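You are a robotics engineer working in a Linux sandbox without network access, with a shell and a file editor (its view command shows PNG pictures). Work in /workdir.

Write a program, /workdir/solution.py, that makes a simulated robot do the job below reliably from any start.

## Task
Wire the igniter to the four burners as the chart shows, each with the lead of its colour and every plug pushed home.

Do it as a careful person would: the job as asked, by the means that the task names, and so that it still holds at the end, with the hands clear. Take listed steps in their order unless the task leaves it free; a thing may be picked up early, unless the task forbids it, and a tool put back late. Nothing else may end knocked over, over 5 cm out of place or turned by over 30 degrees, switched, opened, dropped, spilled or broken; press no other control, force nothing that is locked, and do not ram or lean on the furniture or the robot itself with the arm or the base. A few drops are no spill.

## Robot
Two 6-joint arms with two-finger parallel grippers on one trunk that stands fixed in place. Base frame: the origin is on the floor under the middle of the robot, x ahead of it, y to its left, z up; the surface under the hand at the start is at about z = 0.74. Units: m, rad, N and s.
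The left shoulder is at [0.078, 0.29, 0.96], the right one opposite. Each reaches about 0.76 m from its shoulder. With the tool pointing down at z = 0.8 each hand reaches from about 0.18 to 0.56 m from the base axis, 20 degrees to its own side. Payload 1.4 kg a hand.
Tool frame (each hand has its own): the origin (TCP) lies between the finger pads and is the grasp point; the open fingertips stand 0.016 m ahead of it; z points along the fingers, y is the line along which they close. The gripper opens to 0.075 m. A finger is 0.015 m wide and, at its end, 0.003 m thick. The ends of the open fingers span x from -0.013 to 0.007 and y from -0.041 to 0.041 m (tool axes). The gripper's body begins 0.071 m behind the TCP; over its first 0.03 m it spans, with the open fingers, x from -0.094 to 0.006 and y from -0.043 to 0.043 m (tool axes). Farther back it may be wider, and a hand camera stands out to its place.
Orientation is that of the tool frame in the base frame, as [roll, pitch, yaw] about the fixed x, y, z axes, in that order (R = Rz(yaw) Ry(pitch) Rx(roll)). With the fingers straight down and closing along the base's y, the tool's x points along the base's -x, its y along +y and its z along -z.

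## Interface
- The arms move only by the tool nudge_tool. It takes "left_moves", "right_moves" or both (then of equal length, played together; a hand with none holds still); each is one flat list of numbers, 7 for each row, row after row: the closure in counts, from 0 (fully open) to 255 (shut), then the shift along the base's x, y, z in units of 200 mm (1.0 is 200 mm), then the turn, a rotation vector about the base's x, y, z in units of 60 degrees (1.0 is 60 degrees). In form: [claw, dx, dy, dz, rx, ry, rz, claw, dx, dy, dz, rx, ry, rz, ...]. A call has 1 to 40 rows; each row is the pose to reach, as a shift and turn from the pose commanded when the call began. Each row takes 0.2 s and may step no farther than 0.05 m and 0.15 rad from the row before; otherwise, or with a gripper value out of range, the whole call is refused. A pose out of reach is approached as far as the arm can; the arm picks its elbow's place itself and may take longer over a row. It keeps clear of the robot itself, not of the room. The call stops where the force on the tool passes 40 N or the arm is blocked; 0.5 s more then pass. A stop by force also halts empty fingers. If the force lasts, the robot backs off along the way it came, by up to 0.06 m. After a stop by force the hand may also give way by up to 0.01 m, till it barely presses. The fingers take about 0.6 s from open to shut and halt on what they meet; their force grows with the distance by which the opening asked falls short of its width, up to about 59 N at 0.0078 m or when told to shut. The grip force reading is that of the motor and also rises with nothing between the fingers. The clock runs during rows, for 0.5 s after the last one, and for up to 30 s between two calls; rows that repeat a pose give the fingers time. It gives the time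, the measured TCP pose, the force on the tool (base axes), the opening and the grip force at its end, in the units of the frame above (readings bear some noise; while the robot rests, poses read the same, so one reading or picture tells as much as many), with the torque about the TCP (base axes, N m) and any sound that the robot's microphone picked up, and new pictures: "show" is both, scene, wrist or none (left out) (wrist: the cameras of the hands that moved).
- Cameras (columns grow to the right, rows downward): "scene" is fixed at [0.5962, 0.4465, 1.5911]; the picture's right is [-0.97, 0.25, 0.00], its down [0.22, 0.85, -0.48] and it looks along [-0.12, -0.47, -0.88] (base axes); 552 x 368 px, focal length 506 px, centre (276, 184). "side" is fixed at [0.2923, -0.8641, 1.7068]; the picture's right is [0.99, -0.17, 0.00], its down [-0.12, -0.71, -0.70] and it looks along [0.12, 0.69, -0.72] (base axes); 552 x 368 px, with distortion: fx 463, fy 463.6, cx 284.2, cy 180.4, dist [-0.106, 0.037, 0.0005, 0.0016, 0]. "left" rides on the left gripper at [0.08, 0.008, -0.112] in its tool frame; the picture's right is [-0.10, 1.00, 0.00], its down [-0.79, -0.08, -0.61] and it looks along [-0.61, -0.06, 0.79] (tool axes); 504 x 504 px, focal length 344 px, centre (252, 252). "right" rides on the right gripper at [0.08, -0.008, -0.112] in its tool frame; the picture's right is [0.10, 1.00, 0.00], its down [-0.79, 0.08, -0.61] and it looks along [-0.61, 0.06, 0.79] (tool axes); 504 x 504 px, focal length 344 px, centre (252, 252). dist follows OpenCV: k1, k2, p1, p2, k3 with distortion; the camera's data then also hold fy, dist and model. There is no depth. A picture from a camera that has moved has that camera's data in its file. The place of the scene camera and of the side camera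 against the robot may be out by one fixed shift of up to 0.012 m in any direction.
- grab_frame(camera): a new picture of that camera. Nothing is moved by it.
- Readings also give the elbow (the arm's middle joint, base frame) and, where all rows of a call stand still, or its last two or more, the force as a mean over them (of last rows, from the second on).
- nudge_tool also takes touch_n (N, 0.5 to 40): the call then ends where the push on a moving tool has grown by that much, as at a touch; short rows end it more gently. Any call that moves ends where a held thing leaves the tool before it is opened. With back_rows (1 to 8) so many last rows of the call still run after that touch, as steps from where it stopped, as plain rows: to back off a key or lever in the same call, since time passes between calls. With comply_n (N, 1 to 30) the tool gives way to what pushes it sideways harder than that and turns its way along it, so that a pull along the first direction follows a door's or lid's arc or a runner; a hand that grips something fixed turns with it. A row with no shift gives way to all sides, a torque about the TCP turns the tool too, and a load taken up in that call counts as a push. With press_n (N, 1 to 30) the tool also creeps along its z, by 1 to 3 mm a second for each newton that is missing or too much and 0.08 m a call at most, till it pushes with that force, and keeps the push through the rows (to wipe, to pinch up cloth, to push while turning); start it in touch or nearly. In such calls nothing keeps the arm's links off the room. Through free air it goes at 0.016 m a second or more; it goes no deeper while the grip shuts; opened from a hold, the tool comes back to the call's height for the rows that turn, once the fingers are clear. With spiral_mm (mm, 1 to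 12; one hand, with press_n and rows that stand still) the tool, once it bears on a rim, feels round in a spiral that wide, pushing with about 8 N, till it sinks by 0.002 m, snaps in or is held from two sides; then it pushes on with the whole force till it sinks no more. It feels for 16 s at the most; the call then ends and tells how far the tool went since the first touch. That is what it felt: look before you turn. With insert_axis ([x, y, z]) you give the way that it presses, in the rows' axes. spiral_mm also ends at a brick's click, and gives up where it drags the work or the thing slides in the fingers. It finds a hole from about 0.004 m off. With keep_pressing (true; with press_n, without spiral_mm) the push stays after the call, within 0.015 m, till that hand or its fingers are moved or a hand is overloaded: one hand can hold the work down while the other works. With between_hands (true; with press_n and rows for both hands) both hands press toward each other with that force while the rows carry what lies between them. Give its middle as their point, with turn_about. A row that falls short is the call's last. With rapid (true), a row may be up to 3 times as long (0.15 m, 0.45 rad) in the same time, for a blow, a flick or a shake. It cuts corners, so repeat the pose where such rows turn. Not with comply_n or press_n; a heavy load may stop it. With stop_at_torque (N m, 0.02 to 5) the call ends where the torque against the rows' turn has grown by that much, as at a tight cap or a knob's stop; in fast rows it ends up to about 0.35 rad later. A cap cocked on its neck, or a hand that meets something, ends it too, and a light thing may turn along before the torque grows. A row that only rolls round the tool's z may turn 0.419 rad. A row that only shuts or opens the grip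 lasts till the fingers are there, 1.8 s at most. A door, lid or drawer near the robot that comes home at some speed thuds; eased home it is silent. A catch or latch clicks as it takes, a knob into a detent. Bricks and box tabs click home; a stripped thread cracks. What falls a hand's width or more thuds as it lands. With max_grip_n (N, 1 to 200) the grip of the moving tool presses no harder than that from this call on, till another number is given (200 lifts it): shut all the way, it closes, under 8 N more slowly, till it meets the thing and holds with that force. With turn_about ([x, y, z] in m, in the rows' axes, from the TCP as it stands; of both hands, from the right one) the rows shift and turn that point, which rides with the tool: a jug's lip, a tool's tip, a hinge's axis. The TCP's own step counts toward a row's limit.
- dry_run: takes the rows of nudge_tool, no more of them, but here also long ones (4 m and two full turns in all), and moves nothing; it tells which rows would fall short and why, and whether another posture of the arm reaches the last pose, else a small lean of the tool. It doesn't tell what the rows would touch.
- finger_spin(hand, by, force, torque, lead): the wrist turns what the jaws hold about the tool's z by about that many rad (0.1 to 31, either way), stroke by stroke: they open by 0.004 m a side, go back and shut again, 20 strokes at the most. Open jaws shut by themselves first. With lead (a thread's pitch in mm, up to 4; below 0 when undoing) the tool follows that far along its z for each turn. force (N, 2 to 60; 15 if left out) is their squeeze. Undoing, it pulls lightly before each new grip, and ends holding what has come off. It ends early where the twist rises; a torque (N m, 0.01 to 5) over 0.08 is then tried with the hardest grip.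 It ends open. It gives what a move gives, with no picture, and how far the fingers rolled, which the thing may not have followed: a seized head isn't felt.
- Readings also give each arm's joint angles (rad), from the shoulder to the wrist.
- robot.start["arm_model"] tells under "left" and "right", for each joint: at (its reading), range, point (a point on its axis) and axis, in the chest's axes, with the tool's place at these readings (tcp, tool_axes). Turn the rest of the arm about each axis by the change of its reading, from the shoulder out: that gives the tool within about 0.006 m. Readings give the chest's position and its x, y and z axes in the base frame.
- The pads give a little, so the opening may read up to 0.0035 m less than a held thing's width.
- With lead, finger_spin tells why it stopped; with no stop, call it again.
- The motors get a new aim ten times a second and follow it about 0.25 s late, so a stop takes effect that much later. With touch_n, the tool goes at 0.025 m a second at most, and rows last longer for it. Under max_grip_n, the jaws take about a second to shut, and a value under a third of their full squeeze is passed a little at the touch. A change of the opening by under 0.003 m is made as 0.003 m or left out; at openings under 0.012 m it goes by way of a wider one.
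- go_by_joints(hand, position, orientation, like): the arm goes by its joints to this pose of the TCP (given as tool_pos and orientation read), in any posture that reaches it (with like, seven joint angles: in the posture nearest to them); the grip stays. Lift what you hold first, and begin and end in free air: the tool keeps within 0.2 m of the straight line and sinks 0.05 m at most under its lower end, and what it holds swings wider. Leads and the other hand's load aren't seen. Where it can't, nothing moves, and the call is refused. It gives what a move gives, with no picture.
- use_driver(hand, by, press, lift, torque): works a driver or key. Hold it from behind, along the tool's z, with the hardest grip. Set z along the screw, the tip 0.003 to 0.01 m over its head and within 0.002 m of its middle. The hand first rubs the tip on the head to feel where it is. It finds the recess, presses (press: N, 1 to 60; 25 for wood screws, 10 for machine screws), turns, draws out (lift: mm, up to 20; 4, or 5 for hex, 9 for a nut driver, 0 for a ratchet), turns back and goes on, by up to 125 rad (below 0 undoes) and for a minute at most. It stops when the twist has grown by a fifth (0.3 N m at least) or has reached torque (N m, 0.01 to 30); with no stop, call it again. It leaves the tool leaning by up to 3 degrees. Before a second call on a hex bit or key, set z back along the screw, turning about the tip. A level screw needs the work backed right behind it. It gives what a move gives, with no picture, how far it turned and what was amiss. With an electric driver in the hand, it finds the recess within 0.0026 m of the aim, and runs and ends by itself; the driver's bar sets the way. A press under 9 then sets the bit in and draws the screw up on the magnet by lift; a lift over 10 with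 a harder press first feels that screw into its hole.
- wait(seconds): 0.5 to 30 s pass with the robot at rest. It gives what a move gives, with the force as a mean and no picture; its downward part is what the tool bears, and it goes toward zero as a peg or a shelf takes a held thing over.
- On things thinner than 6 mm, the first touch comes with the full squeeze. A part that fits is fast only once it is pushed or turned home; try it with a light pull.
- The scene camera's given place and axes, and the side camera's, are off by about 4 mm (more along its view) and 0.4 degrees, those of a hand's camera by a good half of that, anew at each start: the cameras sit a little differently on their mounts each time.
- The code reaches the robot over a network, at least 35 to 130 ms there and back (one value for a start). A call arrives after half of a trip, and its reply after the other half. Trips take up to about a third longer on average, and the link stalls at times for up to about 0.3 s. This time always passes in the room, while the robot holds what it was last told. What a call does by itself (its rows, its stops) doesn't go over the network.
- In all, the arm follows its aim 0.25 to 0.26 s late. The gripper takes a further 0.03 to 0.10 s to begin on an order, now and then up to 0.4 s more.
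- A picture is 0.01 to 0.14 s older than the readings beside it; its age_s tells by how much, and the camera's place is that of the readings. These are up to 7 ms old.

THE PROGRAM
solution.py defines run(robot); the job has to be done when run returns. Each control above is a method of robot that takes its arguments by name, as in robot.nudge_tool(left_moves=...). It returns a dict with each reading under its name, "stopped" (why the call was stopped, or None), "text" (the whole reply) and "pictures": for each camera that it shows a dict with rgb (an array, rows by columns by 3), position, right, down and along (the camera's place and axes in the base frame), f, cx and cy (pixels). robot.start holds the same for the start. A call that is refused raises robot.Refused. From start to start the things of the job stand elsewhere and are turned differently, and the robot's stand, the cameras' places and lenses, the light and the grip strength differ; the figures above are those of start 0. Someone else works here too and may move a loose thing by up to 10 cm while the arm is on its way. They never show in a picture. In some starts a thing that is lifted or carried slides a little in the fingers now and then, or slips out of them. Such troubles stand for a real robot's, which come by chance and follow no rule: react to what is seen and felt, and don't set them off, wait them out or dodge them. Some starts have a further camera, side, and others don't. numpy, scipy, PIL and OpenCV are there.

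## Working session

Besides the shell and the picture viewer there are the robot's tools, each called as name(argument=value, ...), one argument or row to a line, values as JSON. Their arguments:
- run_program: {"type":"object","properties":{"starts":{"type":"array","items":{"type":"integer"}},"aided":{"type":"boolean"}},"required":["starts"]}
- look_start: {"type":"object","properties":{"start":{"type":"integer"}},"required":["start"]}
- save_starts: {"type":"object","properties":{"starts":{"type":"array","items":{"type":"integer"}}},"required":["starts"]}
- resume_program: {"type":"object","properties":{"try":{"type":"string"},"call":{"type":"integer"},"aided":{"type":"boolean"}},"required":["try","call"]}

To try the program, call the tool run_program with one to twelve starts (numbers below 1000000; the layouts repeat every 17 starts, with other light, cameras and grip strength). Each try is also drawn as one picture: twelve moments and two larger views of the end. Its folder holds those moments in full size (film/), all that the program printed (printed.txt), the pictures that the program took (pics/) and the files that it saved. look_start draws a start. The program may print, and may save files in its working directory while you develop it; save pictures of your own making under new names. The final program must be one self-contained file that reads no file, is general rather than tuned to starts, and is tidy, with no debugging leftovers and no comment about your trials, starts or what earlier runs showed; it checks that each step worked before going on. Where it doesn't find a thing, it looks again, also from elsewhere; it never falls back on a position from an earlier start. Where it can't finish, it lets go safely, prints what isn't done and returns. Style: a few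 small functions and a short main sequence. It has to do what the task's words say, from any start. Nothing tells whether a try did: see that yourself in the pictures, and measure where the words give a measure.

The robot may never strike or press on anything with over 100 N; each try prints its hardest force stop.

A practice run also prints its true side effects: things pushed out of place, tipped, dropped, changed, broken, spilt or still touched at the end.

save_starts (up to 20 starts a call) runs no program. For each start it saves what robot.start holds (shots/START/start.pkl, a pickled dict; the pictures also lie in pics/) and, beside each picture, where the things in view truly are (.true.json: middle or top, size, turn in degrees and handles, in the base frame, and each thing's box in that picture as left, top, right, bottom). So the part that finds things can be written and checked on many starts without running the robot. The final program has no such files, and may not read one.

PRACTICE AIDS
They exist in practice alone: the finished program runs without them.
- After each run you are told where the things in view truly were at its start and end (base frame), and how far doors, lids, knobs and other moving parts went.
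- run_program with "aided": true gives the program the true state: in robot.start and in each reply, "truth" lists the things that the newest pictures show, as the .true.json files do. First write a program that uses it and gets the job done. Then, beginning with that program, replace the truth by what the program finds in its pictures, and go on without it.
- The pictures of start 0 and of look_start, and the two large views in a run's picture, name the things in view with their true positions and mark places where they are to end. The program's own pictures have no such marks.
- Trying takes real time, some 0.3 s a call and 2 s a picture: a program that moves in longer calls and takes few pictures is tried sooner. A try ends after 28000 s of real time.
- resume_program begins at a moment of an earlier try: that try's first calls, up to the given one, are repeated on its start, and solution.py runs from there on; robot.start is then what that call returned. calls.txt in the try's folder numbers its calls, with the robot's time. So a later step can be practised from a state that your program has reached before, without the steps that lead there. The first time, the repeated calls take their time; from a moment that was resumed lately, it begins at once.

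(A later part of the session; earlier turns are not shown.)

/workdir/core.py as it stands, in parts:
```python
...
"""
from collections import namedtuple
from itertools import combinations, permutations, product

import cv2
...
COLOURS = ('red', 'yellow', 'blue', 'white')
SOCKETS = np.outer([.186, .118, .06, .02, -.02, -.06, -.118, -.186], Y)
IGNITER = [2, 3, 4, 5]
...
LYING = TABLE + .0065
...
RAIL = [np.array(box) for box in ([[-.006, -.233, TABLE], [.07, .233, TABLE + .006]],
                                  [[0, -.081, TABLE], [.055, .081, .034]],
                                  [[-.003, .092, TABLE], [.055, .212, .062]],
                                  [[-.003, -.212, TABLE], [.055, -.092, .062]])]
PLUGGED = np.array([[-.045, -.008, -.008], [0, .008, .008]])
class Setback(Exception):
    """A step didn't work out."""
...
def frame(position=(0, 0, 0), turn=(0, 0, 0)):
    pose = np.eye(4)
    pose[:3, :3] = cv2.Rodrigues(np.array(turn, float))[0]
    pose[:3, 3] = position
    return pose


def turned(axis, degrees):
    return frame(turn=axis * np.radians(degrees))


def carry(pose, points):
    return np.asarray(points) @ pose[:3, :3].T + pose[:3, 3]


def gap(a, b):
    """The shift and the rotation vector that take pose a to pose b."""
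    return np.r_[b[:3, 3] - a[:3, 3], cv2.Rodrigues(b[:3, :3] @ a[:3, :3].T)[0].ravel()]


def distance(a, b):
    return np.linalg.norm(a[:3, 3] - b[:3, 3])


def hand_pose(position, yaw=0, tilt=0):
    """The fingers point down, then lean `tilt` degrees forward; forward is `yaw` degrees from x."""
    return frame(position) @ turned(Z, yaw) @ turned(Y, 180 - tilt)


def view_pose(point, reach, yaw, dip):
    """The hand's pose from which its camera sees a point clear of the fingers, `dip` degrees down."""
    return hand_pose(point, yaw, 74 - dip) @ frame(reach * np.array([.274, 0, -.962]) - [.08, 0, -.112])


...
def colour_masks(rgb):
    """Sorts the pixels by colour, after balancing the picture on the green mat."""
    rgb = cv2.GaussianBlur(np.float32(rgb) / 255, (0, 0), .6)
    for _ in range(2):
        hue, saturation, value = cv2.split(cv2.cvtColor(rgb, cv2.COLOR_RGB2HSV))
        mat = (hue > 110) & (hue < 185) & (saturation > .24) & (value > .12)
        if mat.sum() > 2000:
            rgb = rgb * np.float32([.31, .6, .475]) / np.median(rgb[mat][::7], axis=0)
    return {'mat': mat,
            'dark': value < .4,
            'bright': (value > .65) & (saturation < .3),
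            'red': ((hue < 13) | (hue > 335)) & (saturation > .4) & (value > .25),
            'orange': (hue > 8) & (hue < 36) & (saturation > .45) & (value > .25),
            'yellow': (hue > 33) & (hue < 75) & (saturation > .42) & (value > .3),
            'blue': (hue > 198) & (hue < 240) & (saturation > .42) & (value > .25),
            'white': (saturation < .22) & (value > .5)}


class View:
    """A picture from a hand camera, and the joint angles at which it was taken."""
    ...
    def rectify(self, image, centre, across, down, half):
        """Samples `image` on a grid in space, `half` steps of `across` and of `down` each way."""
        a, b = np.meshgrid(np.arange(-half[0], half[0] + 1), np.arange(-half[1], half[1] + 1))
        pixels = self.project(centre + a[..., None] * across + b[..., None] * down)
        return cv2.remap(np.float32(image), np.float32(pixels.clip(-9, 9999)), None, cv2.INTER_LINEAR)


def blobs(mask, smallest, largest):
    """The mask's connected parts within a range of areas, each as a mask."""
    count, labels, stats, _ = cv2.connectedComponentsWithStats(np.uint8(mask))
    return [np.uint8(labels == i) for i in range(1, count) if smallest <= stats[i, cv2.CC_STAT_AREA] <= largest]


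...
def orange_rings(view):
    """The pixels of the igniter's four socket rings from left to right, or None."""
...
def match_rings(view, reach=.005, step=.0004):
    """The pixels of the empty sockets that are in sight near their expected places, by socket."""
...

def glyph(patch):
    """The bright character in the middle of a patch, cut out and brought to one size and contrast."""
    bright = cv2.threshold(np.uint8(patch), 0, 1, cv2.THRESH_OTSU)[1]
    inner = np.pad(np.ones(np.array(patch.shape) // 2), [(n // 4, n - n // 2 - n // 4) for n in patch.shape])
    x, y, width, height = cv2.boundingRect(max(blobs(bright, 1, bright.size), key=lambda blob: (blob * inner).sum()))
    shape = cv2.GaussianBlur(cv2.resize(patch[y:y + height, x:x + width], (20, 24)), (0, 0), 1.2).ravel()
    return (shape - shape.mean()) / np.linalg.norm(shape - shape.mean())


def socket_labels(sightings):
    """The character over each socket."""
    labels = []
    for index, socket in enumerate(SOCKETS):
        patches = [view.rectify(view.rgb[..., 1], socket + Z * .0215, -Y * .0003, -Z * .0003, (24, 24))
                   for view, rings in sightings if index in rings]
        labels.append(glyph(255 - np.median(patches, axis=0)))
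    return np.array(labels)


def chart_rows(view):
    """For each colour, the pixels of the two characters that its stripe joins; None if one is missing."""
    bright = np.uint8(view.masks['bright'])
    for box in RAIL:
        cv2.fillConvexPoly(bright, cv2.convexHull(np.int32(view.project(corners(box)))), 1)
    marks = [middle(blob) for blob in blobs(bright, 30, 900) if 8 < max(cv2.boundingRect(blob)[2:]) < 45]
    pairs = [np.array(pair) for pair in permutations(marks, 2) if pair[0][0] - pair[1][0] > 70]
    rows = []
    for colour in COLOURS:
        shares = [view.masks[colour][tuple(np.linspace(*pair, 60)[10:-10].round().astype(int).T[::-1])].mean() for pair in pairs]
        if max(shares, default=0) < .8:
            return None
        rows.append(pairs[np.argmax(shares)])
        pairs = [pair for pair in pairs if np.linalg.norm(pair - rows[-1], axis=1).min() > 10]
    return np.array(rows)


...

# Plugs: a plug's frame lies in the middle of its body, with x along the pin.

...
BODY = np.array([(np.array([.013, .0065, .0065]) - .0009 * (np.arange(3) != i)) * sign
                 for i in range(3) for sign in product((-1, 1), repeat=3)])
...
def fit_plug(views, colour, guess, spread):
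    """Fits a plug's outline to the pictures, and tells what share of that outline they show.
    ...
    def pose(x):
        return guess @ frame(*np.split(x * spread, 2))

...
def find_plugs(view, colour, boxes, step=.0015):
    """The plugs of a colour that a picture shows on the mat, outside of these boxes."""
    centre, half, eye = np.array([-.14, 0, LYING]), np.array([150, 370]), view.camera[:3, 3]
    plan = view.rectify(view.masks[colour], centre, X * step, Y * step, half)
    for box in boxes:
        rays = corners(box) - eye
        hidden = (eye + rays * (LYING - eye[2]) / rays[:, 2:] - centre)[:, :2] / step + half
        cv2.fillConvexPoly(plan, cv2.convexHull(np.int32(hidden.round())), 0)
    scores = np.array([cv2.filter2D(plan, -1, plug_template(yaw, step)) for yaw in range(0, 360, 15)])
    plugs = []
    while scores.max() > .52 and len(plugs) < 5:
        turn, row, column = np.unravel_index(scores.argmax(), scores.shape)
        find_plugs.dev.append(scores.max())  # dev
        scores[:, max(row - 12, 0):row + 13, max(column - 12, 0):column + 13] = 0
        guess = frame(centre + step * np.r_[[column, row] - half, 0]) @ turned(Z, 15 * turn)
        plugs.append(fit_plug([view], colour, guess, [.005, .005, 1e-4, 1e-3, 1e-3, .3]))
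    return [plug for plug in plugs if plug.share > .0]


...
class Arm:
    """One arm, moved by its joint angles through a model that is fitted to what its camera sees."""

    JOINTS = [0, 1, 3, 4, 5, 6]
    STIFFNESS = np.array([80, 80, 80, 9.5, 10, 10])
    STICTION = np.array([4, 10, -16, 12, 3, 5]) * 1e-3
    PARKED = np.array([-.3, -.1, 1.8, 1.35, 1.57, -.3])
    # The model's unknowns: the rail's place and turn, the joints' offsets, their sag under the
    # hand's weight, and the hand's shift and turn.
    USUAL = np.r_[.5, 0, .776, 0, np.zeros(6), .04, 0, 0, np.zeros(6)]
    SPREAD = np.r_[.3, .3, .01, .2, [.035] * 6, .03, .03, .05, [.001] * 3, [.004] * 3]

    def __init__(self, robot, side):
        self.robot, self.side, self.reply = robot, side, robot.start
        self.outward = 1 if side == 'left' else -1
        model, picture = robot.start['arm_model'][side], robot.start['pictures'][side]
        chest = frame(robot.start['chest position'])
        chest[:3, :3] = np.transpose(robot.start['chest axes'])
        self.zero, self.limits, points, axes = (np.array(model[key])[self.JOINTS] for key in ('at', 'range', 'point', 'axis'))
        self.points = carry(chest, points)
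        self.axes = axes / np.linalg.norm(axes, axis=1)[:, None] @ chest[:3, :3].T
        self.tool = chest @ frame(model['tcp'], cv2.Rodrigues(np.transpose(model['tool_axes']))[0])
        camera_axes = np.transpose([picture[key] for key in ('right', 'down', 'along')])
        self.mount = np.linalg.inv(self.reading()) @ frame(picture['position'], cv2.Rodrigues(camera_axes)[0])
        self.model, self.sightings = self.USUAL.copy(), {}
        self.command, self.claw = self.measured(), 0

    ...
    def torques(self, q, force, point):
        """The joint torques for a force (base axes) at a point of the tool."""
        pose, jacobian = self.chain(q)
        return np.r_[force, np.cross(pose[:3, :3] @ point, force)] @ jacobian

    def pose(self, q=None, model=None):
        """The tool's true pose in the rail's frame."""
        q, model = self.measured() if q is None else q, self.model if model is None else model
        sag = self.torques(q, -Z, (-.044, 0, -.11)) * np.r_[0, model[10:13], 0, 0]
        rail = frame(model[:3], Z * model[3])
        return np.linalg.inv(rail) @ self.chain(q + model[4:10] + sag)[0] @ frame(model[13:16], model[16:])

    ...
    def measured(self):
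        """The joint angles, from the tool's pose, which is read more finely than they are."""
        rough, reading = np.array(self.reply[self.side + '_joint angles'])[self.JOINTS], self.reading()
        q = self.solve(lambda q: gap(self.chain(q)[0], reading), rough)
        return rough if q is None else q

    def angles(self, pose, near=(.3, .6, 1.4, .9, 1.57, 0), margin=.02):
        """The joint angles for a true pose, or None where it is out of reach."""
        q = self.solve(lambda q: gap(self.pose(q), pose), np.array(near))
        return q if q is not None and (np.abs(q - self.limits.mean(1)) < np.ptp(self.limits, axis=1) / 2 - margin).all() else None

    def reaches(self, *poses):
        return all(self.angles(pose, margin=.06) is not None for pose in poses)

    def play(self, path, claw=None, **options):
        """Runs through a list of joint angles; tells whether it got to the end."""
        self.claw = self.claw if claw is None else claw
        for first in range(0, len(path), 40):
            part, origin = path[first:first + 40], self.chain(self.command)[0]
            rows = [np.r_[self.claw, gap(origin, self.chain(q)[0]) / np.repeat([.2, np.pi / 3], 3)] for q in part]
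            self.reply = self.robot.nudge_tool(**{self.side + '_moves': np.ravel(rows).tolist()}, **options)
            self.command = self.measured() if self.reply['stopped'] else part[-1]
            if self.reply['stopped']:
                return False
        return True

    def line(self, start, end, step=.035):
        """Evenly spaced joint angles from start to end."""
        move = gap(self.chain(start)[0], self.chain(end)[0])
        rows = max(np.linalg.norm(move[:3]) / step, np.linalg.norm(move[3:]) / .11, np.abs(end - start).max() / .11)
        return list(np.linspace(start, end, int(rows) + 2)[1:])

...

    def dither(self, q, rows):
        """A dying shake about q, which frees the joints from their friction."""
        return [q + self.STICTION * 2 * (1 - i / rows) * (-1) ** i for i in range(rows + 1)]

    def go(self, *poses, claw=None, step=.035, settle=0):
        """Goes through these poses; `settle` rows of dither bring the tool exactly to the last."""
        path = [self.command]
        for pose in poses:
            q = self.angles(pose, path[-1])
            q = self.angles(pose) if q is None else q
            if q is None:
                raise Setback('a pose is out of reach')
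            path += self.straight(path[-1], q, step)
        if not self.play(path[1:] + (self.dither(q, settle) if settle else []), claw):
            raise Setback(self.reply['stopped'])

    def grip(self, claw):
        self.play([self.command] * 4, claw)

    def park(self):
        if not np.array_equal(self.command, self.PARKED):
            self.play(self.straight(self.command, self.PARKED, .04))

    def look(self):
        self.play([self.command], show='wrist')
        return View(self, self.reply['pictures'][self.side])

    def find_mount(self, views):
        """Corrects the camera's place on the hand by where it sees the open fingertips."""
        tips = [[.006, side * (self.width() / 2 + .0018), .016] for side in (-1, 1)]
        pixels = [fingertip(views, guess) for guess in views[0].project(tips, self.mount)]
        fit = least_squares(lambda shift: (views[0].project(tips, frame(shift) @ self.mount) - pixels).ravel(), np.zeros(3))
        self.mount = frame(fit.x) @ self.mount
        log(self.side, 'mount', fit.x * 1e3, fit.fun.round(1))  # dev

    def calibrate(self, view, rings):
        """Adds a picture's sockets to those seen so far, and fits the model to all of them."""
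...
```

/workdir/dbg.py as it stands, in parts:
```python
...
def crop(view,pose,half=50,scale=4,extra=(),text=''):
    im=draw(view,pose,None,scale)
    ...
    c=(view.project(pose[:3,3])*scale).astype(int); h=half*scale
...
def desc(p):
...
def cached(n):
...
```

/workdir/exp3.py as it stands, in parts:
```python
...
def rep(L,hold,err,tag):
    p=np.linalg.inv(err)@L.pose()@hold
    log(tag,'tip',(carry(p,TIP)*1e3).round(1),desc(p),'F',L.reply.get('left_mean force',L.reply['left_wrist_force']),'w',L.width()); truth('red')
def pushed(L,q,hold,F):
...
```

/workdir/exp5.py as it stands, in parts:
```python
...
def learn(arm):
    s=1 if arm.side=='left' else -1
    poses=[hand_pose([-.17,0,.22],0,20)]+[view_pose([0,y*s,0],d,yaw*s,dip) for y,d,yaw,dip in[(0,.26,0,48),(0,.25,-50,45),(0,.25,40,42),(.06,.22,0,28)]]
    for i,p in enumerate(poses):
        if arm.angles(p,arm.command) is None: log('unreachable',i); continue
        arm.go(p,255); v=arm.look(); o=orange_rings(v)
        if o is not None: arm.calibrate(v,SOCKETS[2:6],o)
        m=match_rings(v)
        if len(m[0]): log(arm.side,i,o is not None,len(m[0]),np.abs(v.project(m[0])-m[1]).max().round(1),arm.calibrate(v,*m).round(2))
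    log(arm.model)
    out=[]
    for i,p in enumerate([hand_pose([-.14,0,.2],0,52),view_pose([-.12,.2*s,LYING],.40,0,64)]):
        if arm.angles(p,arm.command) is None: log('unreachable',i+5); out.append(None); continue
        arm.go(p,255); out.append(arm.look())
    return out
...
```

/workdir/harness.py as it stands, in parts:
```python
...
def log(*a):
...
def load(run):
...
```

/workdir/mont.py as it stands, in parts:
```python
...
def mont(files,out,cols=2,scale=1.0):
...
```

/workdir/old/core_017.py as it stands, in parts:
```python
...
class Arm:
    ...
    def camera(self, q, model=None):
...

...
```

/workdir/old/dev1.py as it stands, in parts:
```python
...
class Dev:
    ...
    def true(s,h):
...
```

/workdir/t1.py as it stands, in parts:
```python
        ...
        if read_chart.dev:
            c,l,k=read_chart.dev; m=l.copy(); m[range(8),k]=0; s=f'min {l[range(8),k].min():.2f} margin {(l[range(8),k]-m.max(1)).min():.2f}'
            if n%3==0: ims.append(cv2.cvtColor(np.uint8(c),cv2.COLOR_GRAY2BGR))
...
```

```bash
cd /workdir && python - <<'E'
s=open('part1.py').read()
a=s.index("def glyph"); b=s.index("def socket_labels")
s=s[:a]+'''def glyph(patch):
    """The bright character in the middle of a patch, cut out and brought to one size and contrast."""
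    bright = patch > (patch.min() + patch.max()) / 2 - 1
    near = np.outer(*map(np.hanning, patch.shape))
    x, y, width, height = cv2.boundingRect(max(blobs(bright, 1, bright.size), key=lambda blob: (blob * near).sum()))
    shape = cv2.GaussianBlur(cv2.resize(patch[y:y + height, x:x + width], (20, 24)), (0, 0), 1.2).ravel()
    return (shape - shape.mean()) / (np.linalg.norm(shape - shape.mean()) + 1e-9)


'''+s[b:]
a=s.index("def chart_rows"); b=s.index("# Plugs:")
s=s[:a]+'''def stripes(view, colour):
    """The left and right end of each straight bar of a colour."""
    for blob in blobs(view.masks[colour], 200, 4000):
        pixels = np.argwhere(blob)[:, ::-1]
        centre, (_, _, axes) = pixels.mean(0), np.linalg.svd(pixels - pixels.mean(0), full_matrices=False)
        length, width = np.std((pixels - centre) @ axes.T, axis=0) * 12 ** .5
        if length > 8 * width and len(pixels) > .8 * length * width:
            along = axes[0] * np.sign(axes[0, 0])
            yield centre + np.outer(np.percentile((pixels - centre) @ along, [99, 1]), along)


def read_chart(view, labels):
    """The colour that each socket is to get, or None where the chart can't be read in this picture.

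    The coloured stripes fix the chart's grid; the white one takes the row that reads best."""
    best, wiring = .6, None
    for *bars, white in product(*(stripes(view, colour) for colour in COLOURS[:3]), range(4)):
        ranks = np.argsort(np.argsort([-bar[:, 1].mean() for bar in bars]))
        heights = 40 + 72 * np.r_[ranks + (ranks >= white), white]
        warp = cv2.findHomography(np.concatenate(bars), np.float32([[x, y] for y in heights[:3] for x in (75, 375)]))[0]
        chart = cv2.warpPerspective(np.float32(view.rgb[..., 1]), warp, (450, 300))
        likeness = np.array([glyph(chart[y - 26:y + 27, x - 26:x + 27]) for y in heights for x in (40, 410)]) @ labels.T
        sockets = linear_sum_assignment(likeness, maximize=True)[1]
        worst = likeness[range(8), sockets].min()
        if read_chart.dev is None or worst > read_chart.dev[3]: read_chart.dev = chart, likeness, sockets, worst  # dev
        if worst > best and (np.isin(sockets, IGNITER).reshape(4, 2).sum(1) == 1).all():
            best, wiring = worst, {int(socket): COLOURS[i // 2] for i, socket in enumerate(sockets)}
    return wiring


read_chart.dev = None  # dev


'''+s[b:]
s=s.replace("import combinations, permutations, product","import combinations, product")
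s=s.replace("""            'bright': (value > .65) & (saturation < .3),
""","")
open('part1.py','w').write(s)
E
cat part1.py part2.py > core.py; sed -i 's/c,l,k=read/c,l,k,_=read/' t1.py; python t1.py
```

```text
0 l None min 0.07 margin -0.42 | 0 r None min 0.01 margin -0.21 | 
1 l None min 0.10 margin -0.27 | 1 r None min 0.16 margin -0.07 | 
2 l None min 0.12 margin -0.34 | 2 r None min 0.00 margin -0.23 | 
3 l None min 0.09 margin -0.09 | 3 r None min 0.19 margin -0.06 | 
4 l None min 0.10 margin -0.16 | 4 r None min 0.03 margin -0.21 | 
5 l None min 0.08 margin -0.22 | 5 r None min 0.05 margin -0.26 | 
   RINGS 6 right 4 2.639228108498969
6 l None min 0.06 margin -0.30 | 6 r None min 0.11 margin -0.12 | 
7 l None min 0.36 margin -0.58 | 7 r None min 0.12 margin -0.28 | 
8 l None min 0.19 margin -0.53 | 8 r None min 0.09 margin -0.22 | 
9 l None min 0.06 margin -0.29 | 9 r None min 0.18 margin -0.44 | 
10 l None min 0.12 margin -0.20 | 10 r None min 0.15 margin -0.29 | 
11 l None min 0.11 margin -0.06 | 11 r None min 0.03 margin -0.22 | 
12 l None min 0.03 margin -0.22 | 12 r None min 0.03 margin -0.31 | 
13 l None min 0.33 margin -0.53 | 13 r None min 0.26 margin -0.61 | 
14 l None min 0.21 margin -0.41 | 14 r None min 0.10 margin -0.20 | 
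15 l None min 0.06 margin -0.43 | 15 r None min 0.55 margin 0.06 | 
16 l None min 0.10 margin -0.14 | 16 r None min 0.05 margin -0.15 | 
```

View /workdir/v/a.png

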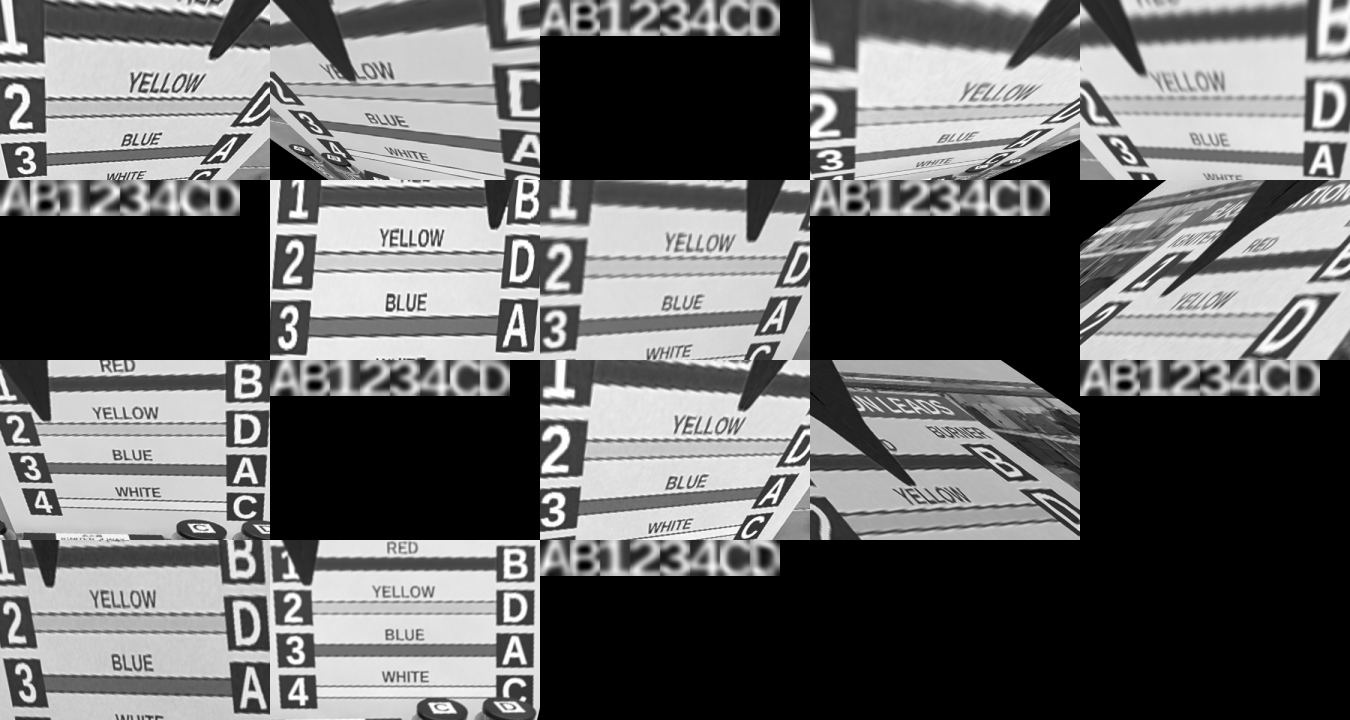

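```bash
cd /workdir && cat > t2.py <<'E'
from dbg import *
from core import *
import json,glob,time
rows=[];ims=[]
for n in range(17):
    T={}
    for f in glob.glob(f'shots/{n}/pics/*.true.json'):
        for t in json.load(open(f))['things']:
            if t['name'].endswith('plug'): T[(t['name'].split()[0],tuple(t['centre']))]=t
    L,R=cached(n); o=np.array([.48 if L.model[0]<.505 else .53,round(L.model[1]/.05)*.05,.776])
    seen=set(); t0=time.time()
    for a in (L,R):
        v=a.all[-1]
        for c in COLOURS:
            find_plugs.dev.clear()
            for p,s in zip(find_plugs(v,c,RAIL),find_plugs.dev):
                k=min((k for k in T if k[0]==c),key=lambda k:np.linalg.norm(np.array(k[1])-o-p.pose[:3,3]))
                d=(p.pose[:3,3]-np.array(k[1])+o)*1e3; dy=(np.degrees(np.arctan2(p.pose[1,0],p.pose[0,0]))-T[k]['yaw']-90+180)%360-180
                if np.linalg.norm(d)<12: seen.add(k)
                rows.append([s,p.share,np.linalg.norm(d[:2]),abs(dy),p.pose[1,3]*a.outward])
                if np.linalg.norm(d)>8 or abs(dy)>8 or p.share<.6 or s<.6: ims.append(crop(v,p.pose,28,3,text=f'{n} {s:.2f} {p.share:.2f} {np.linalg.norm(d):.0f} {dy:.0f}'))
    print(n,len(seen),len(T),round(time.time()-t0,1),end=' | ')
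rows=np.array(rows); print(); print(np.percentile(rows,[0,5,50,95,100],axis=0))
mont(ims[:40],'v/a.png',8)
E
python t2.py
```

```text
0 8 8 5.5 | 1 7 7 5.8 | 2 8 8 5.1 | 3 8 8 6.0 | 4 8 8 7.2 | 5 8 8 6.8 | 6 8 8 6.1 | 7 8 8 6.4 | 8 8 8 6.2 | 9 8 8 6.6 | 10 8 8 6.6 | 11 7 8 6.9 | 12 8 8 6.6 | 13 8 8 6.4 | 14 8 8 6.7 | 15 8 8 6.8 | 16 8 8 7.0 | 
[[  0.5202   0.0814   0.7428   0.0025  -0.1396]
 [  0.5267   0.1258   1.3863   0.0724  -0.1108]
 [  0.7755   0.8032  10.4811   1.62     0.1305]
 [  0.8982   1.0637 175.4849 177.4302   0.2836]
 [  0.9184   1.1419 392.5028 179.9389   0.335 ]]
```

View /workdir/v/a.png

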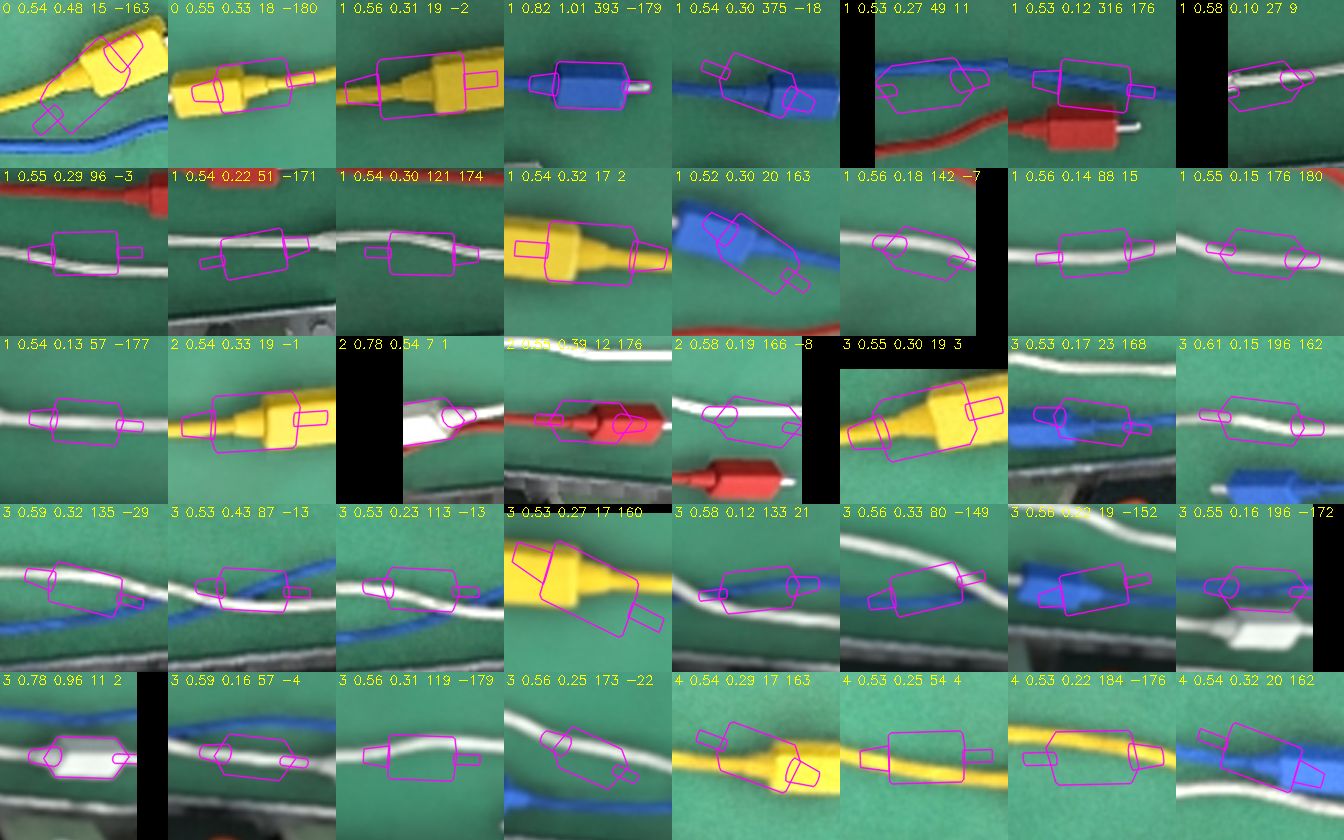

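```bash
cd /workdir && sed -i 's/scores.max() > .52 and/scores.max() > .58 and/; s/plug.share > .0\]/plug.share > .52]/' part1.py && cat part1.py part2.py > core.py && sed -i 's/abs(dy),p.pose\[1,3\]\*a.outward\]/abs(dy),p.pose[1,3]*a.outward,d[0],d[1]*a.outward]/; s/np.linalg.norm(d)>8 or/np.linalg.norm(d)>12 or/' t2.py && python t2.py
```

```text
0 8 8 6.1 | 1 7 7 5.8 | 2 8 8 5.6 | 3 8 8 5.8 | 4 8 8 6.3 | 5 8 8 5.9 | 6 8 8 4.7 | 7 8 8 4.9 | 8 8 8 4.9 | 9 7 8 5.1 | 10 8 8 5.2 | 11 7 8 5.4 | 12 8 8 5.9 | 13 8 8 5.8 | 14 8 8 5.9 | 15 8 8 6.4 | 16 8 8 4.4 | 
[[  0.7407   0.5383   0.7428   0.0025  -0.1248  -9.8274 -13.2482]
 [  0.7729   0.8025   1.189    0.0412  -0.1034  -7.477   -9.2321]
 [  0.8508   0.9933   3.409    0.4813   0.1837   0.3507  -0.2478]
 [  0.9069   1.0866  10.9095   2.1776   0.2946   4.0441   3.1117]
 [  0.9184   1.1419 392.5028 178.7714   0.335   61.6922 387.6242]]
```

View /workdir/v/a.png

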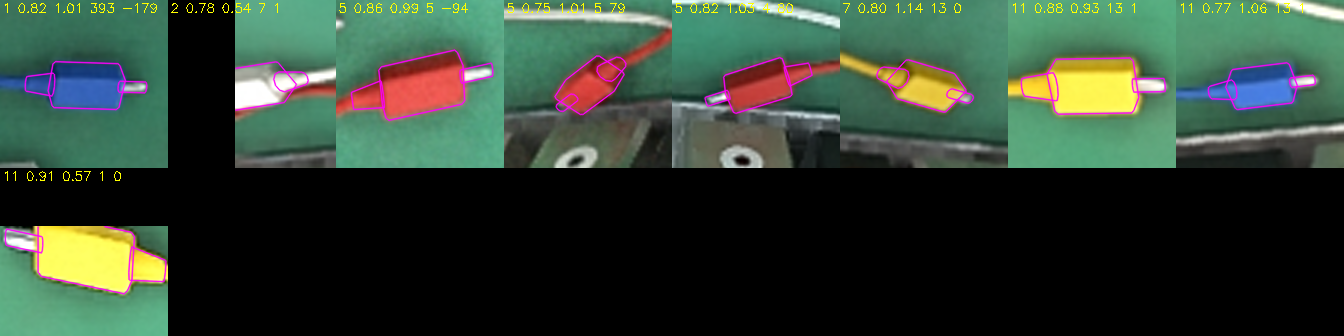

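```bash
cd /workdir && python - <<'E'
s=open('part2.py').read()
s=s.replace("""        self.command, self.claw = self.measured(), 0""","""        self.command, self.opening = self.measured(), self.OPEN""")
s=s.replace("""    PARKED = np.array(""","""    OPEN = .075
    PARKED = np.array(""")
s=s.replace("""def play(self, path, claw=None, **options):""","""def play(self, path, opening=None, **options):""")
s=s.replace("""        self.claw = self.claw if claw is None else claw
""","""        self.opening = self.opening if opening is None else opening
        claw = round(255 * (1 - self.opening / self.OPEN))
""").replace("np.r_[self.claw, gap","np.r_[claw, gap")
s=s.replace("def go(self, *poses, claw=None,","def go(self, *poses, opening=None,").replace("if settle else []), claw):","if settle else []), opening):")
s=s.replace("""    def grip(self, claw):
        self.play([self.command] * 4, claw)
""","""    def grip(self, opening):
        self.play([self.command] * 4, opening)

    def holds(self):
        return self.opening == 0 and self.width() > .002
""")
s=s.replace("""    def dither(self, q, rows):""","""    def pushing(self, pose, force):
        \"\"\"The command under which the soft joints push along x with this force at this pose.\"\"\"
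        q = self.angles(pose, self.command)
        if q is None:
            raise Setback('the socket is out of reach')
        return q + self.torques(q, frame(turn=Z * self.model[3])[:3, 0] * force, (0, 0, .016)) / self.STIFFNESS

    def dither(self, q, rows):""")
open('part2.py','w').write(s)
E
cat > part3.py <<'E'


# Getting to know the rail

def survey_pose(arm, shift=(0, 0)):
    return view_pose([shift[0] - .14, (.2 + shift[1]) * arm.outward, LYING], .41, 0, 64)


def sight_rail(arm, view):
    """Fits the arm's model to the sockets in a picture; tells whether the igniter was in it."""
    rings = orange_rings(view)
    if rings is not None:
        arm.calibrate(view, dict(zip(IGNITER, rings)))
        arm.calibrate(view, match_rings(view))
    return rings is not None


def learn(arm):
    """Finds the rail, and how the arm and its camera truly stand to it."""
    views = [arm.look()]
    for x, y in product((-.17, -.24), (0, .13, -.13)):
        if arm.reaches(hand_pose([x, y, .22], 0, 20)):
            arm.go(hand_pose([x, y, .22], 0, 20))
            views.append(arm.look())
            if orange_rings(views[-1]) is not None:
                break
    else:
        raise Setback('the igniter is nowhere to be seen')
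    arm.find_mount(views + [View(arm, arm.robot.start['pictures'][arm.side])])
    sight_rail(arm, views[-1])
    for y, reach, yaw, dip in ((0, .26, 0, 48), (0, .25, -42, 42), (0, .24, 25, 36), (.06, .22, 0, 28)):
        pose = view_pose(Y * y * arm.outward, reach, yaw * arm.outward, dip)
        if arm.reaches(pose):
            arm.go(pose, opening=0)
            sight_rail(arm, arm.look())
        else: log('  unreachable', y, yaw)  # dev
    arm.go(survey_pose(arm))
    sight_rail(arm, arm.look())
    arm.park()
    log(arm.model)  # dev


def read_wiring(arms):
    labels = socket_labels([sighting for arm in arms for sighting in arm.sightings.items()])
    for dip, y, arm in product((27, 33, 21), (0, .08), arms):
        pose = view_pose([.16, y * arm.outward, .09], .41, 0, dip)
        if arm.reaches(pose):
            arm.go(pose)
            read_chart.dev = None  # dev
            wiring = read_chart(arm.look(), labels)
            log('chart', dip, y, arm.side, wiring, read_chart.dev and read_chart.dev[3])  # dev
            arm.park()
            if wiring:
                return wiring
    raise Setback('the chart is not readable')


def survey(arms, colours, plugged, shift):
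    """Looks over the mat with both hands. Gives the loose plugs of these colours, and the pictures."""
    views, seen, plugs = [], [], []
    for arm in arms:
        if arm.reaches(survey_pose(arm, shift)):
            arm.go(survey_pose(arm, shift), opening=0)
            views.append(arm.look())
            arm.park()
    for view, colour in product(views, colours):
        seen += [(distance(plug.pose, view.camera), plug) for plug in find_plugs(view, colour, obstacles(plugged))]
    for _, plug in sorted(seen, key=lambda entry: entry[0]):
        if all(other.colour != plug.colour or distance(other.pose, plug.pose) > .015 for other in plugs):
            plugs.append(plug)
    log('survey', ' '.join(f'{p.colour[0]}({p.pose[0, 3] * 1e3:.0f},{p.pose[1, 3] * 1e3:.0f},{heading(p.pose):.0f}) {p.share:.2f}' for p in plugs))  # dev
    return plugs, views


# Planning: a grasp's style is the hand's tilt along the plug, its lean to one side and its skew.

GRASP_OPENING = .024
TRAVEL = .09
TILT = 41
PLUGGING = sorted(product((TILT, TILT - 6), (0, 10, -10, 18, -18, 25, -25), (0, 12, -12)),
                  key=lambda style: abs(style[0] - TILT) + abs(style[1]) + abs(style[2]))
SHIFTING = PLUGGING + [(tilt, lean, skew) for lean in (0, 15, -15, 25, -25) for tilt in (25, 10) for skew in (0, 180)]
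Job = namedtuple('Job', 'arm plug style socket')


def hand_points():
    """Points on the half-open fingers, the gripper's body and the camera, in the tool's frame."""
    def block(low, high):
        return list(product(*(np.linspace(a, b, int((b - a) / .014) + 2) for a, b in zip(low, high))))

    points = block((-.094, -.043, -.13), (.006, .043, -.07)) + block((.006, -.025, -.13), (.098, .025, -.094))
    for z, side in product(np.linspace(-.07, .016, 15), (-1, 1)):
        y = side * (GRASP_OPENING / 2 + np.interp(z, [-.055, -.03, -.011, .016], [.027, .015, .007, .002]))
        points += [(x, y, z) for x in np.linspace(.81 * z - .019, .006, 7)]
    return np.array(points)


HAND = hand_points()


def heading(pose):
    return np.degrees(np.arctan2(pose[1, 0], pose[0, 0]))


def obstacles(plugged):
    return RAIL + [PLUGGED + SOCKETS[socket] for socket in plugged]


def clearance(poses, boxes):
    points = np.concatenate([carry(pose, HAND) for pose in poses])
    return min((np.linalg.norm(points - points.clip(*box), axis=1).min() for box in boxes), default=1)


def grasp_pose(plug, style):
    """The fingers' lowest corners come beside the plug, just high enough to pass over a cable."""
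    tilt, lean, skew = style
    height = max(.004, .014 * np.sin(np.radians(abs(lean)))) - .0065
    corner = frame(plug[:3, 3]) @ turned(Z, heading(plug) + skew) @ frame([-.005 * tilt / TILT, 0, height])
    return corner @ turned(X, lean) @ hand_pose((0, 0, 0), 0, tilt) @ frame([-.006, 0, -.016])


def usual_hold(style):
    """Where a plug comes to sit in the tool's frame, once the fingers have squared it."""
    return np.linalg.inv(grasp_pose(np.eye(4), (style[0], 0, 180 * (style[2] == 180))))


def backed(pose, length):
    return pose @ frame(-Z * length)


def raised(pose):
    return frame(Z * max(TRAVEL - pose[2, 3], 0)) @ pose


def approach(plug, style):
    """The way in to a plug: overhead, down, along the fingers."""
    grasp = grasp_pose(plug, style)
    return [raised(backed(grasp, .05) @ turned(Y, 10)), backed(grasp, .05), backed(grasp, .025), grasp]


def fits(plug, style, boxes):
    way = approach(plug, style)
    return clearance(way + [frame(Z * .03) @ way[1]], boxes) > .003


def at_socket(spot, hold, offset):
    """The hand's pose with the plug at this offset from home."""
    return frame(spot + offset - X * .013) @ np.linalg.inv(hold)


def find_job(arms, plug, styles, socket, plugged, others):
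    """The plainest grasp that an arm can carry through; if it can, one clear of the other plugs."""
    loose = [np.percentile(carry(other.pose, BODY), [0, 100], axis=0) for other in others]
    styles = [style for style in styles if fits(plug.pose, style, obstacles(plugged))]
    styles.sort(key=lambda style: clearance([grasp_pose(plug.pose, style)], loose) < .001)
    for style, arm in product(styles, sorted(arms, key=lambda arm: arm.outward * plug.pose[1, 0])):
        ending = [] if socket is None else [at_socket(SOCKETS[socket], usual_hold(style), offset) for offset in (X * .01, [-.04, 0, .075])]
        if arm.reaches(*approach(plug.pose, style)[::-1], *ending):
            return Job(arm, plug, style, socket)
    return None


def plan(arms, plugs, wiring, plugged, failures):
    """The next thing to do: plug in a plug that bars no other, or else move one to a better place."""
    def setbacks(plug):
        return sum(failed.colour == plug.colour and distance(failed.pose, plug.pose) < .03 for failed in failures)

    def free(plug, plugged):
        return any(fits(plug.pose, style, obstacles(plugged)) for style in PLUGGING)

    plugs = sorted(plugs, key=lambda plug: (setbacks(plug), -plug.pose[0, 3]))
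    for plug in plugs:
        others = [other for other in plugs if other is not plug]
        sockets = [socket for socket in wiring if wiring[socket] == plug.colour and socket not in plugged]
        for socket in sorted(sockets, key=lambda socket: -SOCKETS[socket, 1] * plug.pose[1, 0]):
            if all(free(other, plugged | {socket}) or not free(other, plugged) for other in others):
                job = find_job(arms, plug, PLUGGING, socket, plugged, others)
                if job:
                    return job
        if not find_job(arms, plug, PLUGGING, sockets[0], plugged, others):
            job = find_job(arms, plug, SHIFTING, None, plugged, others)
            if job:
                return job
    return next(filter(None, (find_job(arms, plug, SHIFTING, None, plugged, []) for plug in plugs)), None)


def clear_spot(arm, plug, hold, views):
    """A pose on bare mat, near this plug and well off the rail, where it can be put down and taken again."""
    def bare(spot):
        return max(view.rectify(view.masks['mat'], spot[:3, 3], spot[:3, 0] * .002, spot[:3, 1] * .002, (14, 10)).mean() for view in views)

    spots = [frame([x, y, LYING]) @ turned(Z, yaw) for x in (-.11, -.135, -.16, -.185)
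             for y in np.arange(-.24, .25, .03) for yaw in (0, 35, -35, 70, -70)]
    spots.sort(key=lambda spot: distance(spot, plug) + .03 * np.linalg.norm(gap(spot, plug)[3:]) + .6 * (1 - bare(spot)))
    for spot in spots:
        hand = spot @ np.linalg.inv(hold)
        if arm.reaches(hand, raised(hand), *approach(spot, PLUGGING[0])):
            return spot
    raise Setback('there is no place to put the plug')


# Handling

def take(arm, plug, style):
    """Closes in on a plug by sight, grips it and lifts it."""
    arm.go(approach(plug.pose, style)[0], opening=GRASP_OPENING)
    views = [arm.look()]
    near = [found for found in find_plugs(views[0], plug.colour, [])
            if distance(found.pose, plug.pose) < .018 and found.pose[:3, 0] @ plug.pose[:3, 0] > .95]
    if not near:
        raise Setback('the plug is no longer there')
    log('  above', desc(near[0].pose), round(near[0].share, 2)); show(views[0], near[0], 'above')  # dev
    arm.go(*approach(near[0].pose, style)[1:3], step=.025, settle=6)
    views.append(arm.look())
    plug = fit_plug(views, plug.colour, near[0].pose, [.005, .005, .003, .1, .05, .2])
    log('  near', desc(plug.pose), round(plug.share, 2)); show(views[1], plug, 'near')  # dev
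    if plug.share < .5:
        raise Setback('the plug is no longer there')
    way = approach(plug.pose, style)
    arm.go(way[-1], step=.012, settle=8)
    log('  off', gap(way[-1], arm.pose())[:3] * 1e3)  # dev
    arm.grip(0)
    log('  width', arm.width())  # dev
    if not .0095 < arm.width() < .0138:
        arm.grip(GRASP_OPENING)
        raise Setback('the fingers did not close on the plug alone')
    arm.go(way[1], raised(way[1]), step=.025)


def measure_hold(arm, view, colour, hold):
    """Where the plug sits in the tool's frame in this picture."""
    hand = arm.pose(view.q)
    plug = fit_plug([view], colour, hand @ hold, [.003, .001, .003, .02, .1, .02])
    log('  hold', desc(np.linalg.inv(usual_hold(PLUGGING[0])) @ np.linalg.inv(hand) @ plug.pose), round(plug.share, 2), 'w', arm.width()); show(view, plug, 'hold')  # dev
    if not arm.holds() or plug.share < .4:
        raise Setback('the plug is not in the fingers')
    return np.linalg.inv(hand) @ plug.pose


def sight_socket(arm, colour, hold, socket):
    """Looks at a socket from beside it. Gives its place, and the plug's pose in the tool's frame."""
    arm.go(raised(at_socket(SOCKETS[socket], hold, [-.04, .03 * arm.outward, 0])))
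    for side in (arm.outward, -arm.outward):
        arm.go(at_socket(SOCKETS[socket], hold, [-.04, .03 * side, .035]))
        view = arm.look()
        rings = match_rings(view)
        arm.calibrate(view, rings)
        hold = measure_hold(arm, view, colour, hold)
        if socket in rings:
            ray = view.camera[:3, :3] @ np.r_[(rings[socket] - view.centre) / view.focal, 1]
            return view.camera[:3, 3] - ray * view.camera[0, 3] / ray[0], hold
    raise Setback('the socket is not in sight')


def push_home(arm, spot, hold, force):
    """Enters the pin lightly, pushes, and tries the plug with a light pull; tells whether it is fast."""
    def depth():
        return (arm.pose() @ hold)[0, 3] + .013

    light = arm.pushing(at_socket(spot, hold, X * -.004), 4)
    arm.play(arm.line(arm.command, light, .004) + arm.dither(light, 4))
    log('  light', round(depth() * 1e3, 1), desc(arm.pose() @ hold), arm.reply[arm.side + '_wrist_force'])  # dev
    home = at_socket(spot, hold, 0)
    hard, rest = arm.pushing(home, force), arm.pushing(home, 0)
    arm.play(arm.line(arm.command, hard, .015) + arm.line(hard, rest, .02))
    log('  hard', round(depth() * 1e3, 1), arm.reply.get('heard'), arm.reply[arm.side + '_wrist_force'])  # dev
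    pull = arm.pushing(home, -4)
    arm.play(arm.line(arm.command, pull, .015) + arm.dither(pull, 4))
    log('  pull', round(depth() * 1e3, 1), arm.reply.get('heard'), arm.reply[arm.side + '_wrist_force'])  # dev
    return arm.holds() and depth() > -.0045


def plug_in(arm, colour, hold, socket):
    spot, hold = sight_socket(arm, colour, hold, socket)
    log('  spot', (spot - SOCKETS[socket]) * 1e3)  # dev
    arm.go(at_socket(spot, hold, [-.025, 0, .015]))
    for force, aside in ((20, 0), (25, 0), (25, Z), (25, -Z), (28, Y), (28, -Y)):
        arm.go(at_socket(spot, hold, X * -.018), settle=8)
        arm.command = arm.measured()
        hold = measure_hold(arm, arm.look(), colour, hold)
        arm.go(at_socket(spot + aside * .003, hold, X * -.014), settle=8)
        log('  aimed', desc(frame(-spot) @ arm.pose() @ hold))  # dev
        if push_home(arm, spot + aside * .003, hold, force):
            arm.play(arm.line(arm.command, arm.pushing(at_socket(spot, hold, 0), 2)))
            return
    arm.go(at_socket(spot, hold, X * -.03))
    raise Setback('the plug does not go home')


def put_down(arm, hold, spot):
    hand = frame(Z * .002) @ spot @ np.linalg.inv(hold)
    arm.go(raised(arm.pose(arm.command)), raised(hand))
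    arm.go(hand, step=.02, settle=4)


def let_go(arm):
    """Opens the fingers a little, draws them off along themselves and parks the arm."""
    arm.grip(GRASP_OPENING)
    pose = arm.pose()
    if pose[2, 3] < TRAVEL - .02:
        for way in ([backed(pose, .04), raised(backed(pose, .04))], [raised(pose)], [frame(Z * .04) @ pose]):
            if arm.reaches(*way):
                with suppress(Setback):
                    arm.go(*way, step=.025)
                break
    arm.park()


def carry_out(job, views):
    """Plugs a plug in, or else puts it down in a clear spot; tells whether it is plugged in."""
    arm, plug, style, socket = job
    log('JOB', arm.side, plug.colour, desc(plug.pose), style, socket)  # dev
    try:
        take(arm, plug, style)
        if socket is not None:
            plug_in(arm, plug.colour, usual_hold(style), socket)
            return True
    except Setback as setback:
        print(f'{plug.colour} plug: {setback}')
        log('SETBACK', setback)  # dev
    if arm.holds():
        with suppress(Setback):
            put_down(arm, usual_hold(style), clear_spot(arm, plug.pose, usual_hold(style), views))
    return False


def wire_up(arms, wiring):
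    """Plugs in one plug after another, each after a fresh look. Gives the sockets that are done."""
    plugged, failures = set(), []
    shifts = [(0, 0), (-.06, .08), (.04, -.1), (.06, .12)]
    while len(plugged) < len(wiring) and len(failures) < 20:
        colours = [colour for colour in COLOURS if any(wiring[socket] == colour for socket in wiring.keys() - plugged)]
        for shift in shifts:
            plugs, views = survey(arms, colours, plugged, shift)
            job = plan(arms, plugs, wiring, plugged, failures)
            if job:
                break
        else:
            break
        if carry_out(job, views):
            plugged.add(job.socket)
        else:
            failures.append(job.plug)
        let_go(job.arm)
    return plugged


def run(robot):
    arms = [Arm(robot, 'left'), Arm(robot, 'right')]
    try:
        for arm in arms:
            arm.park()
        for arm in arms:
            learn(arm)
        wiring = read_wiring(arms)
        plugged = wire_up(arms, wiring)
    except (Setback, robot.Refused) as setback:
        print(f'Not done: {setback}')
        log('NOT DONE', setback)  # dev
        for arm in arms:
            let_go(arm)
        return
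    for socket in sorted(wiring.keys() - plugged):
        print(f'Not done: socket {socket + 1} from the left has no {wiring[socket]} plug')
E
python - <<'E'
s=open('/workdir/part1.py').read()
s=s.replace("from collections import namedtuple\n","from collections import namedtuple\nfrom contextlib import suppress\n")
open('/workdir/part1.py','w').write(s)
E
cat >> dbg.py <<'E'
SHOWN=[]
def show(view,plug,tag):
    half=int(np.clip(.028*view.focal/core.distance(plug.pose,view.camera),30,80))
    im=crop(view,plug.pose,half,3,extra=core.SOCKETS); im=cv2.resize(im,(220,220),interpolation=cv2.INTER_AREA)
    SHOWN.append(cv2.putText(im,f'{REC.n} {tag} {plug.share:.2f}',(2,12),0,.42,(0,255,255),1))
    if REC.robot: mont(SHOWN,'dbg.png',8)
builtins.show=show; builtins.desc=desc
E
cat > solution.py <<'E'
import harness, core, dbg
def run(robot): harness.run(robot, core.run)
E
cat part1.py part2.py part3.py > core.py
cat > t3.py <<'E'
from dbg import *
from core import *
import time
W={0:'blue',1:'red',2:'red',3:'yellow',4:'blue',5:'white',6:'white',7:'yellow'}
for n in range(17):
    arms=cached(n); plugs=[]; t=time.time()
    for a in arms:
        for c in COLOURS: plugs+=[p for p in find_plugs(a.all[-1],c,RAIL) if p.pose[1,3]*a.outward>0]
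    plugged=set(); s=''
    while plugs:
        j=plan(arms,plugs,W,plugged,[])
        if not j: s+=' STUCK '+str([desc(p.pose) for p in plugs]); break
        plugs=[p for p in plugs if p is not j.plug]
        s+=f' {j.arm.side[0].upper()}{j.plug.colour[0]}{j.socket}'+('' if j.style==PLUGGING[0] else str(j.style).replace(' ',''))
        if j.socket is None:
            sp=clear_spot(j.arm,j.plug.pose,usual_hold(j.style),[a.all[-1] for a in arms]); plugs.append(j.plug._replace(pose=sp)); s+=desc(j.plug.pose)+'>'+desc(sp)
        else: plugged.add(j.socket)
    print(n,round(time.time()-t),s,flush=True)
E
python t3.py
```

```text
0 9  Rw5(41,-18,0) Lw6 Ry7 Lr2 Rr1 Lb0(35,0,0) Ry3 Lb4
1 14  Lw5(41,-10,-12) Lw6 Rr1(41,-10,0) Lb0 Lr2 Lb4 Ly3 Ry7
2 9  Lr2(41,25,0) Lr1(35,-10,-12) Lw6(41,10,0) Lw5(41,0,-12) Lb4 Lb0 Ly7 Ly3
3 9  Rb0(41,-18,0) Rw6(41,-18,0) Lb4(35,10,0) Rw5(41,0,12) Rr1 Rr2(35,0,0) Ry7(41,0,12) Ry3
4 17  Rr1(41,-10,0) Rw6(35,10,0) Rw5 Rr2 Rb0 Ry3 Rb4 LyNone(-182.9,-124.6,-29.5|y-92 p-0 r0)>(-135.0,-120.0,-29.5|y-70 p0 r0) Ry7(41,0,12)
5 11  Lr2(41,18,0) Rw5(41,-18,-12) Rb0 Rw6(35,0,0) Rr1 Lb4 Ry3 Ry7(35,0,12)
6 21  Rw6(41,-18,-12) Lr2(41,10,0) Lr1 Lw5 Rb0 Rb4(35,0,0) Ry3 LyNone(-218.9,-130.5,-29.5|y-96 p-0 r0)>(-185.0,-180.0,-29.5|y-70 p0 r0) Ry7(35,0,0)
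7 9  Rr1(41,18,12) Ry3 Rw5 Rb4 Rr2(35,0,0) Rw6(35,0,12) Ry7 Rb0
8 8  Rw5(41,-10,0) Lw6(41,10,0) Rr2 Rr1 Lb4 Ry3 Rb0 Ry7(35,0,0)
9 9  Rw6 Rw5 Rr1 Lr2 Lb0(35,0,-12) Ry3 Lb4
10 33  Lr1(35,-10,0) Lr2(41,10,0) Lw5(41,0,-12) Lw6 Rb4 Ly3 RbNone(-186.6,154.3,-29.5|y104 p-0 r-0)>(-135.0,150.0,-29.5|y70 p0 r0) Lb0(35,0,0) LyNone(-196.8,-78.6,-29.5|y-99 p-0 r0)>(-185.0,-120.0,-29.5|y-70 p0 r0) Ry7(35,0,12)
11 11  Lb4(41,10,0) RbNone(35,-10,0)(-33.9,69.5,-29.5|y93 p0 r-0)>(-135.0,90.0,-29.5|y70 p0 r0) Lw5 Lw6(35,0,0) Lr2 Lr1(35,0,0) Lb0(35,0,0) Ry3 Ly7
12 25  Rr2(41,25,12) RrNone(41,-10,0)(-42.1,114.7,-29.5|y95 p0 r-0)>(-110.0,90.0,-29.5|y70 p0 r0) Rw6(41,0,12) Rw5(41,-10,0) Lr1(35,0,0) Lb4(41,10,0) RbNone(-151.0,106.1,-29.5|y93 p0 r-0)>(-110.0,90.0,-29.5|y70 p0 r0) Lb0(35,0,0) Ry7(35,-18,12) Ry3
13 13  Rw5(41,-10,0) Lr2 Lb0 Lw6(41,10,0) Lb4 RrNone(41,-18,0)(-162.9,211.8,-29.5|y115 p-0 r-0)>(-185.0,210.0,-29.5|y70 p0 r0) Ry7(35,0,12) Lr1 Ry3
14 7  Rw6(41,10,0) Lb0 Rw5 Lr2 Rr1 Ry3 Lb4 Ry7(35,-10,12)
15 8  Rr1(35,0,0) Rr2(41,-18,0) Rw6(41,10,12) Rw5(41,-10,-12) Rb4 Ry3 Rb0 Ry7(35,-18,12)
16 7  Ry7(41,0,12) Rw5(41,-10,0) Rw6 Lr2 Ly3(41,0,-12) Rr1 Lb0(35,0,-12) Lb4
```

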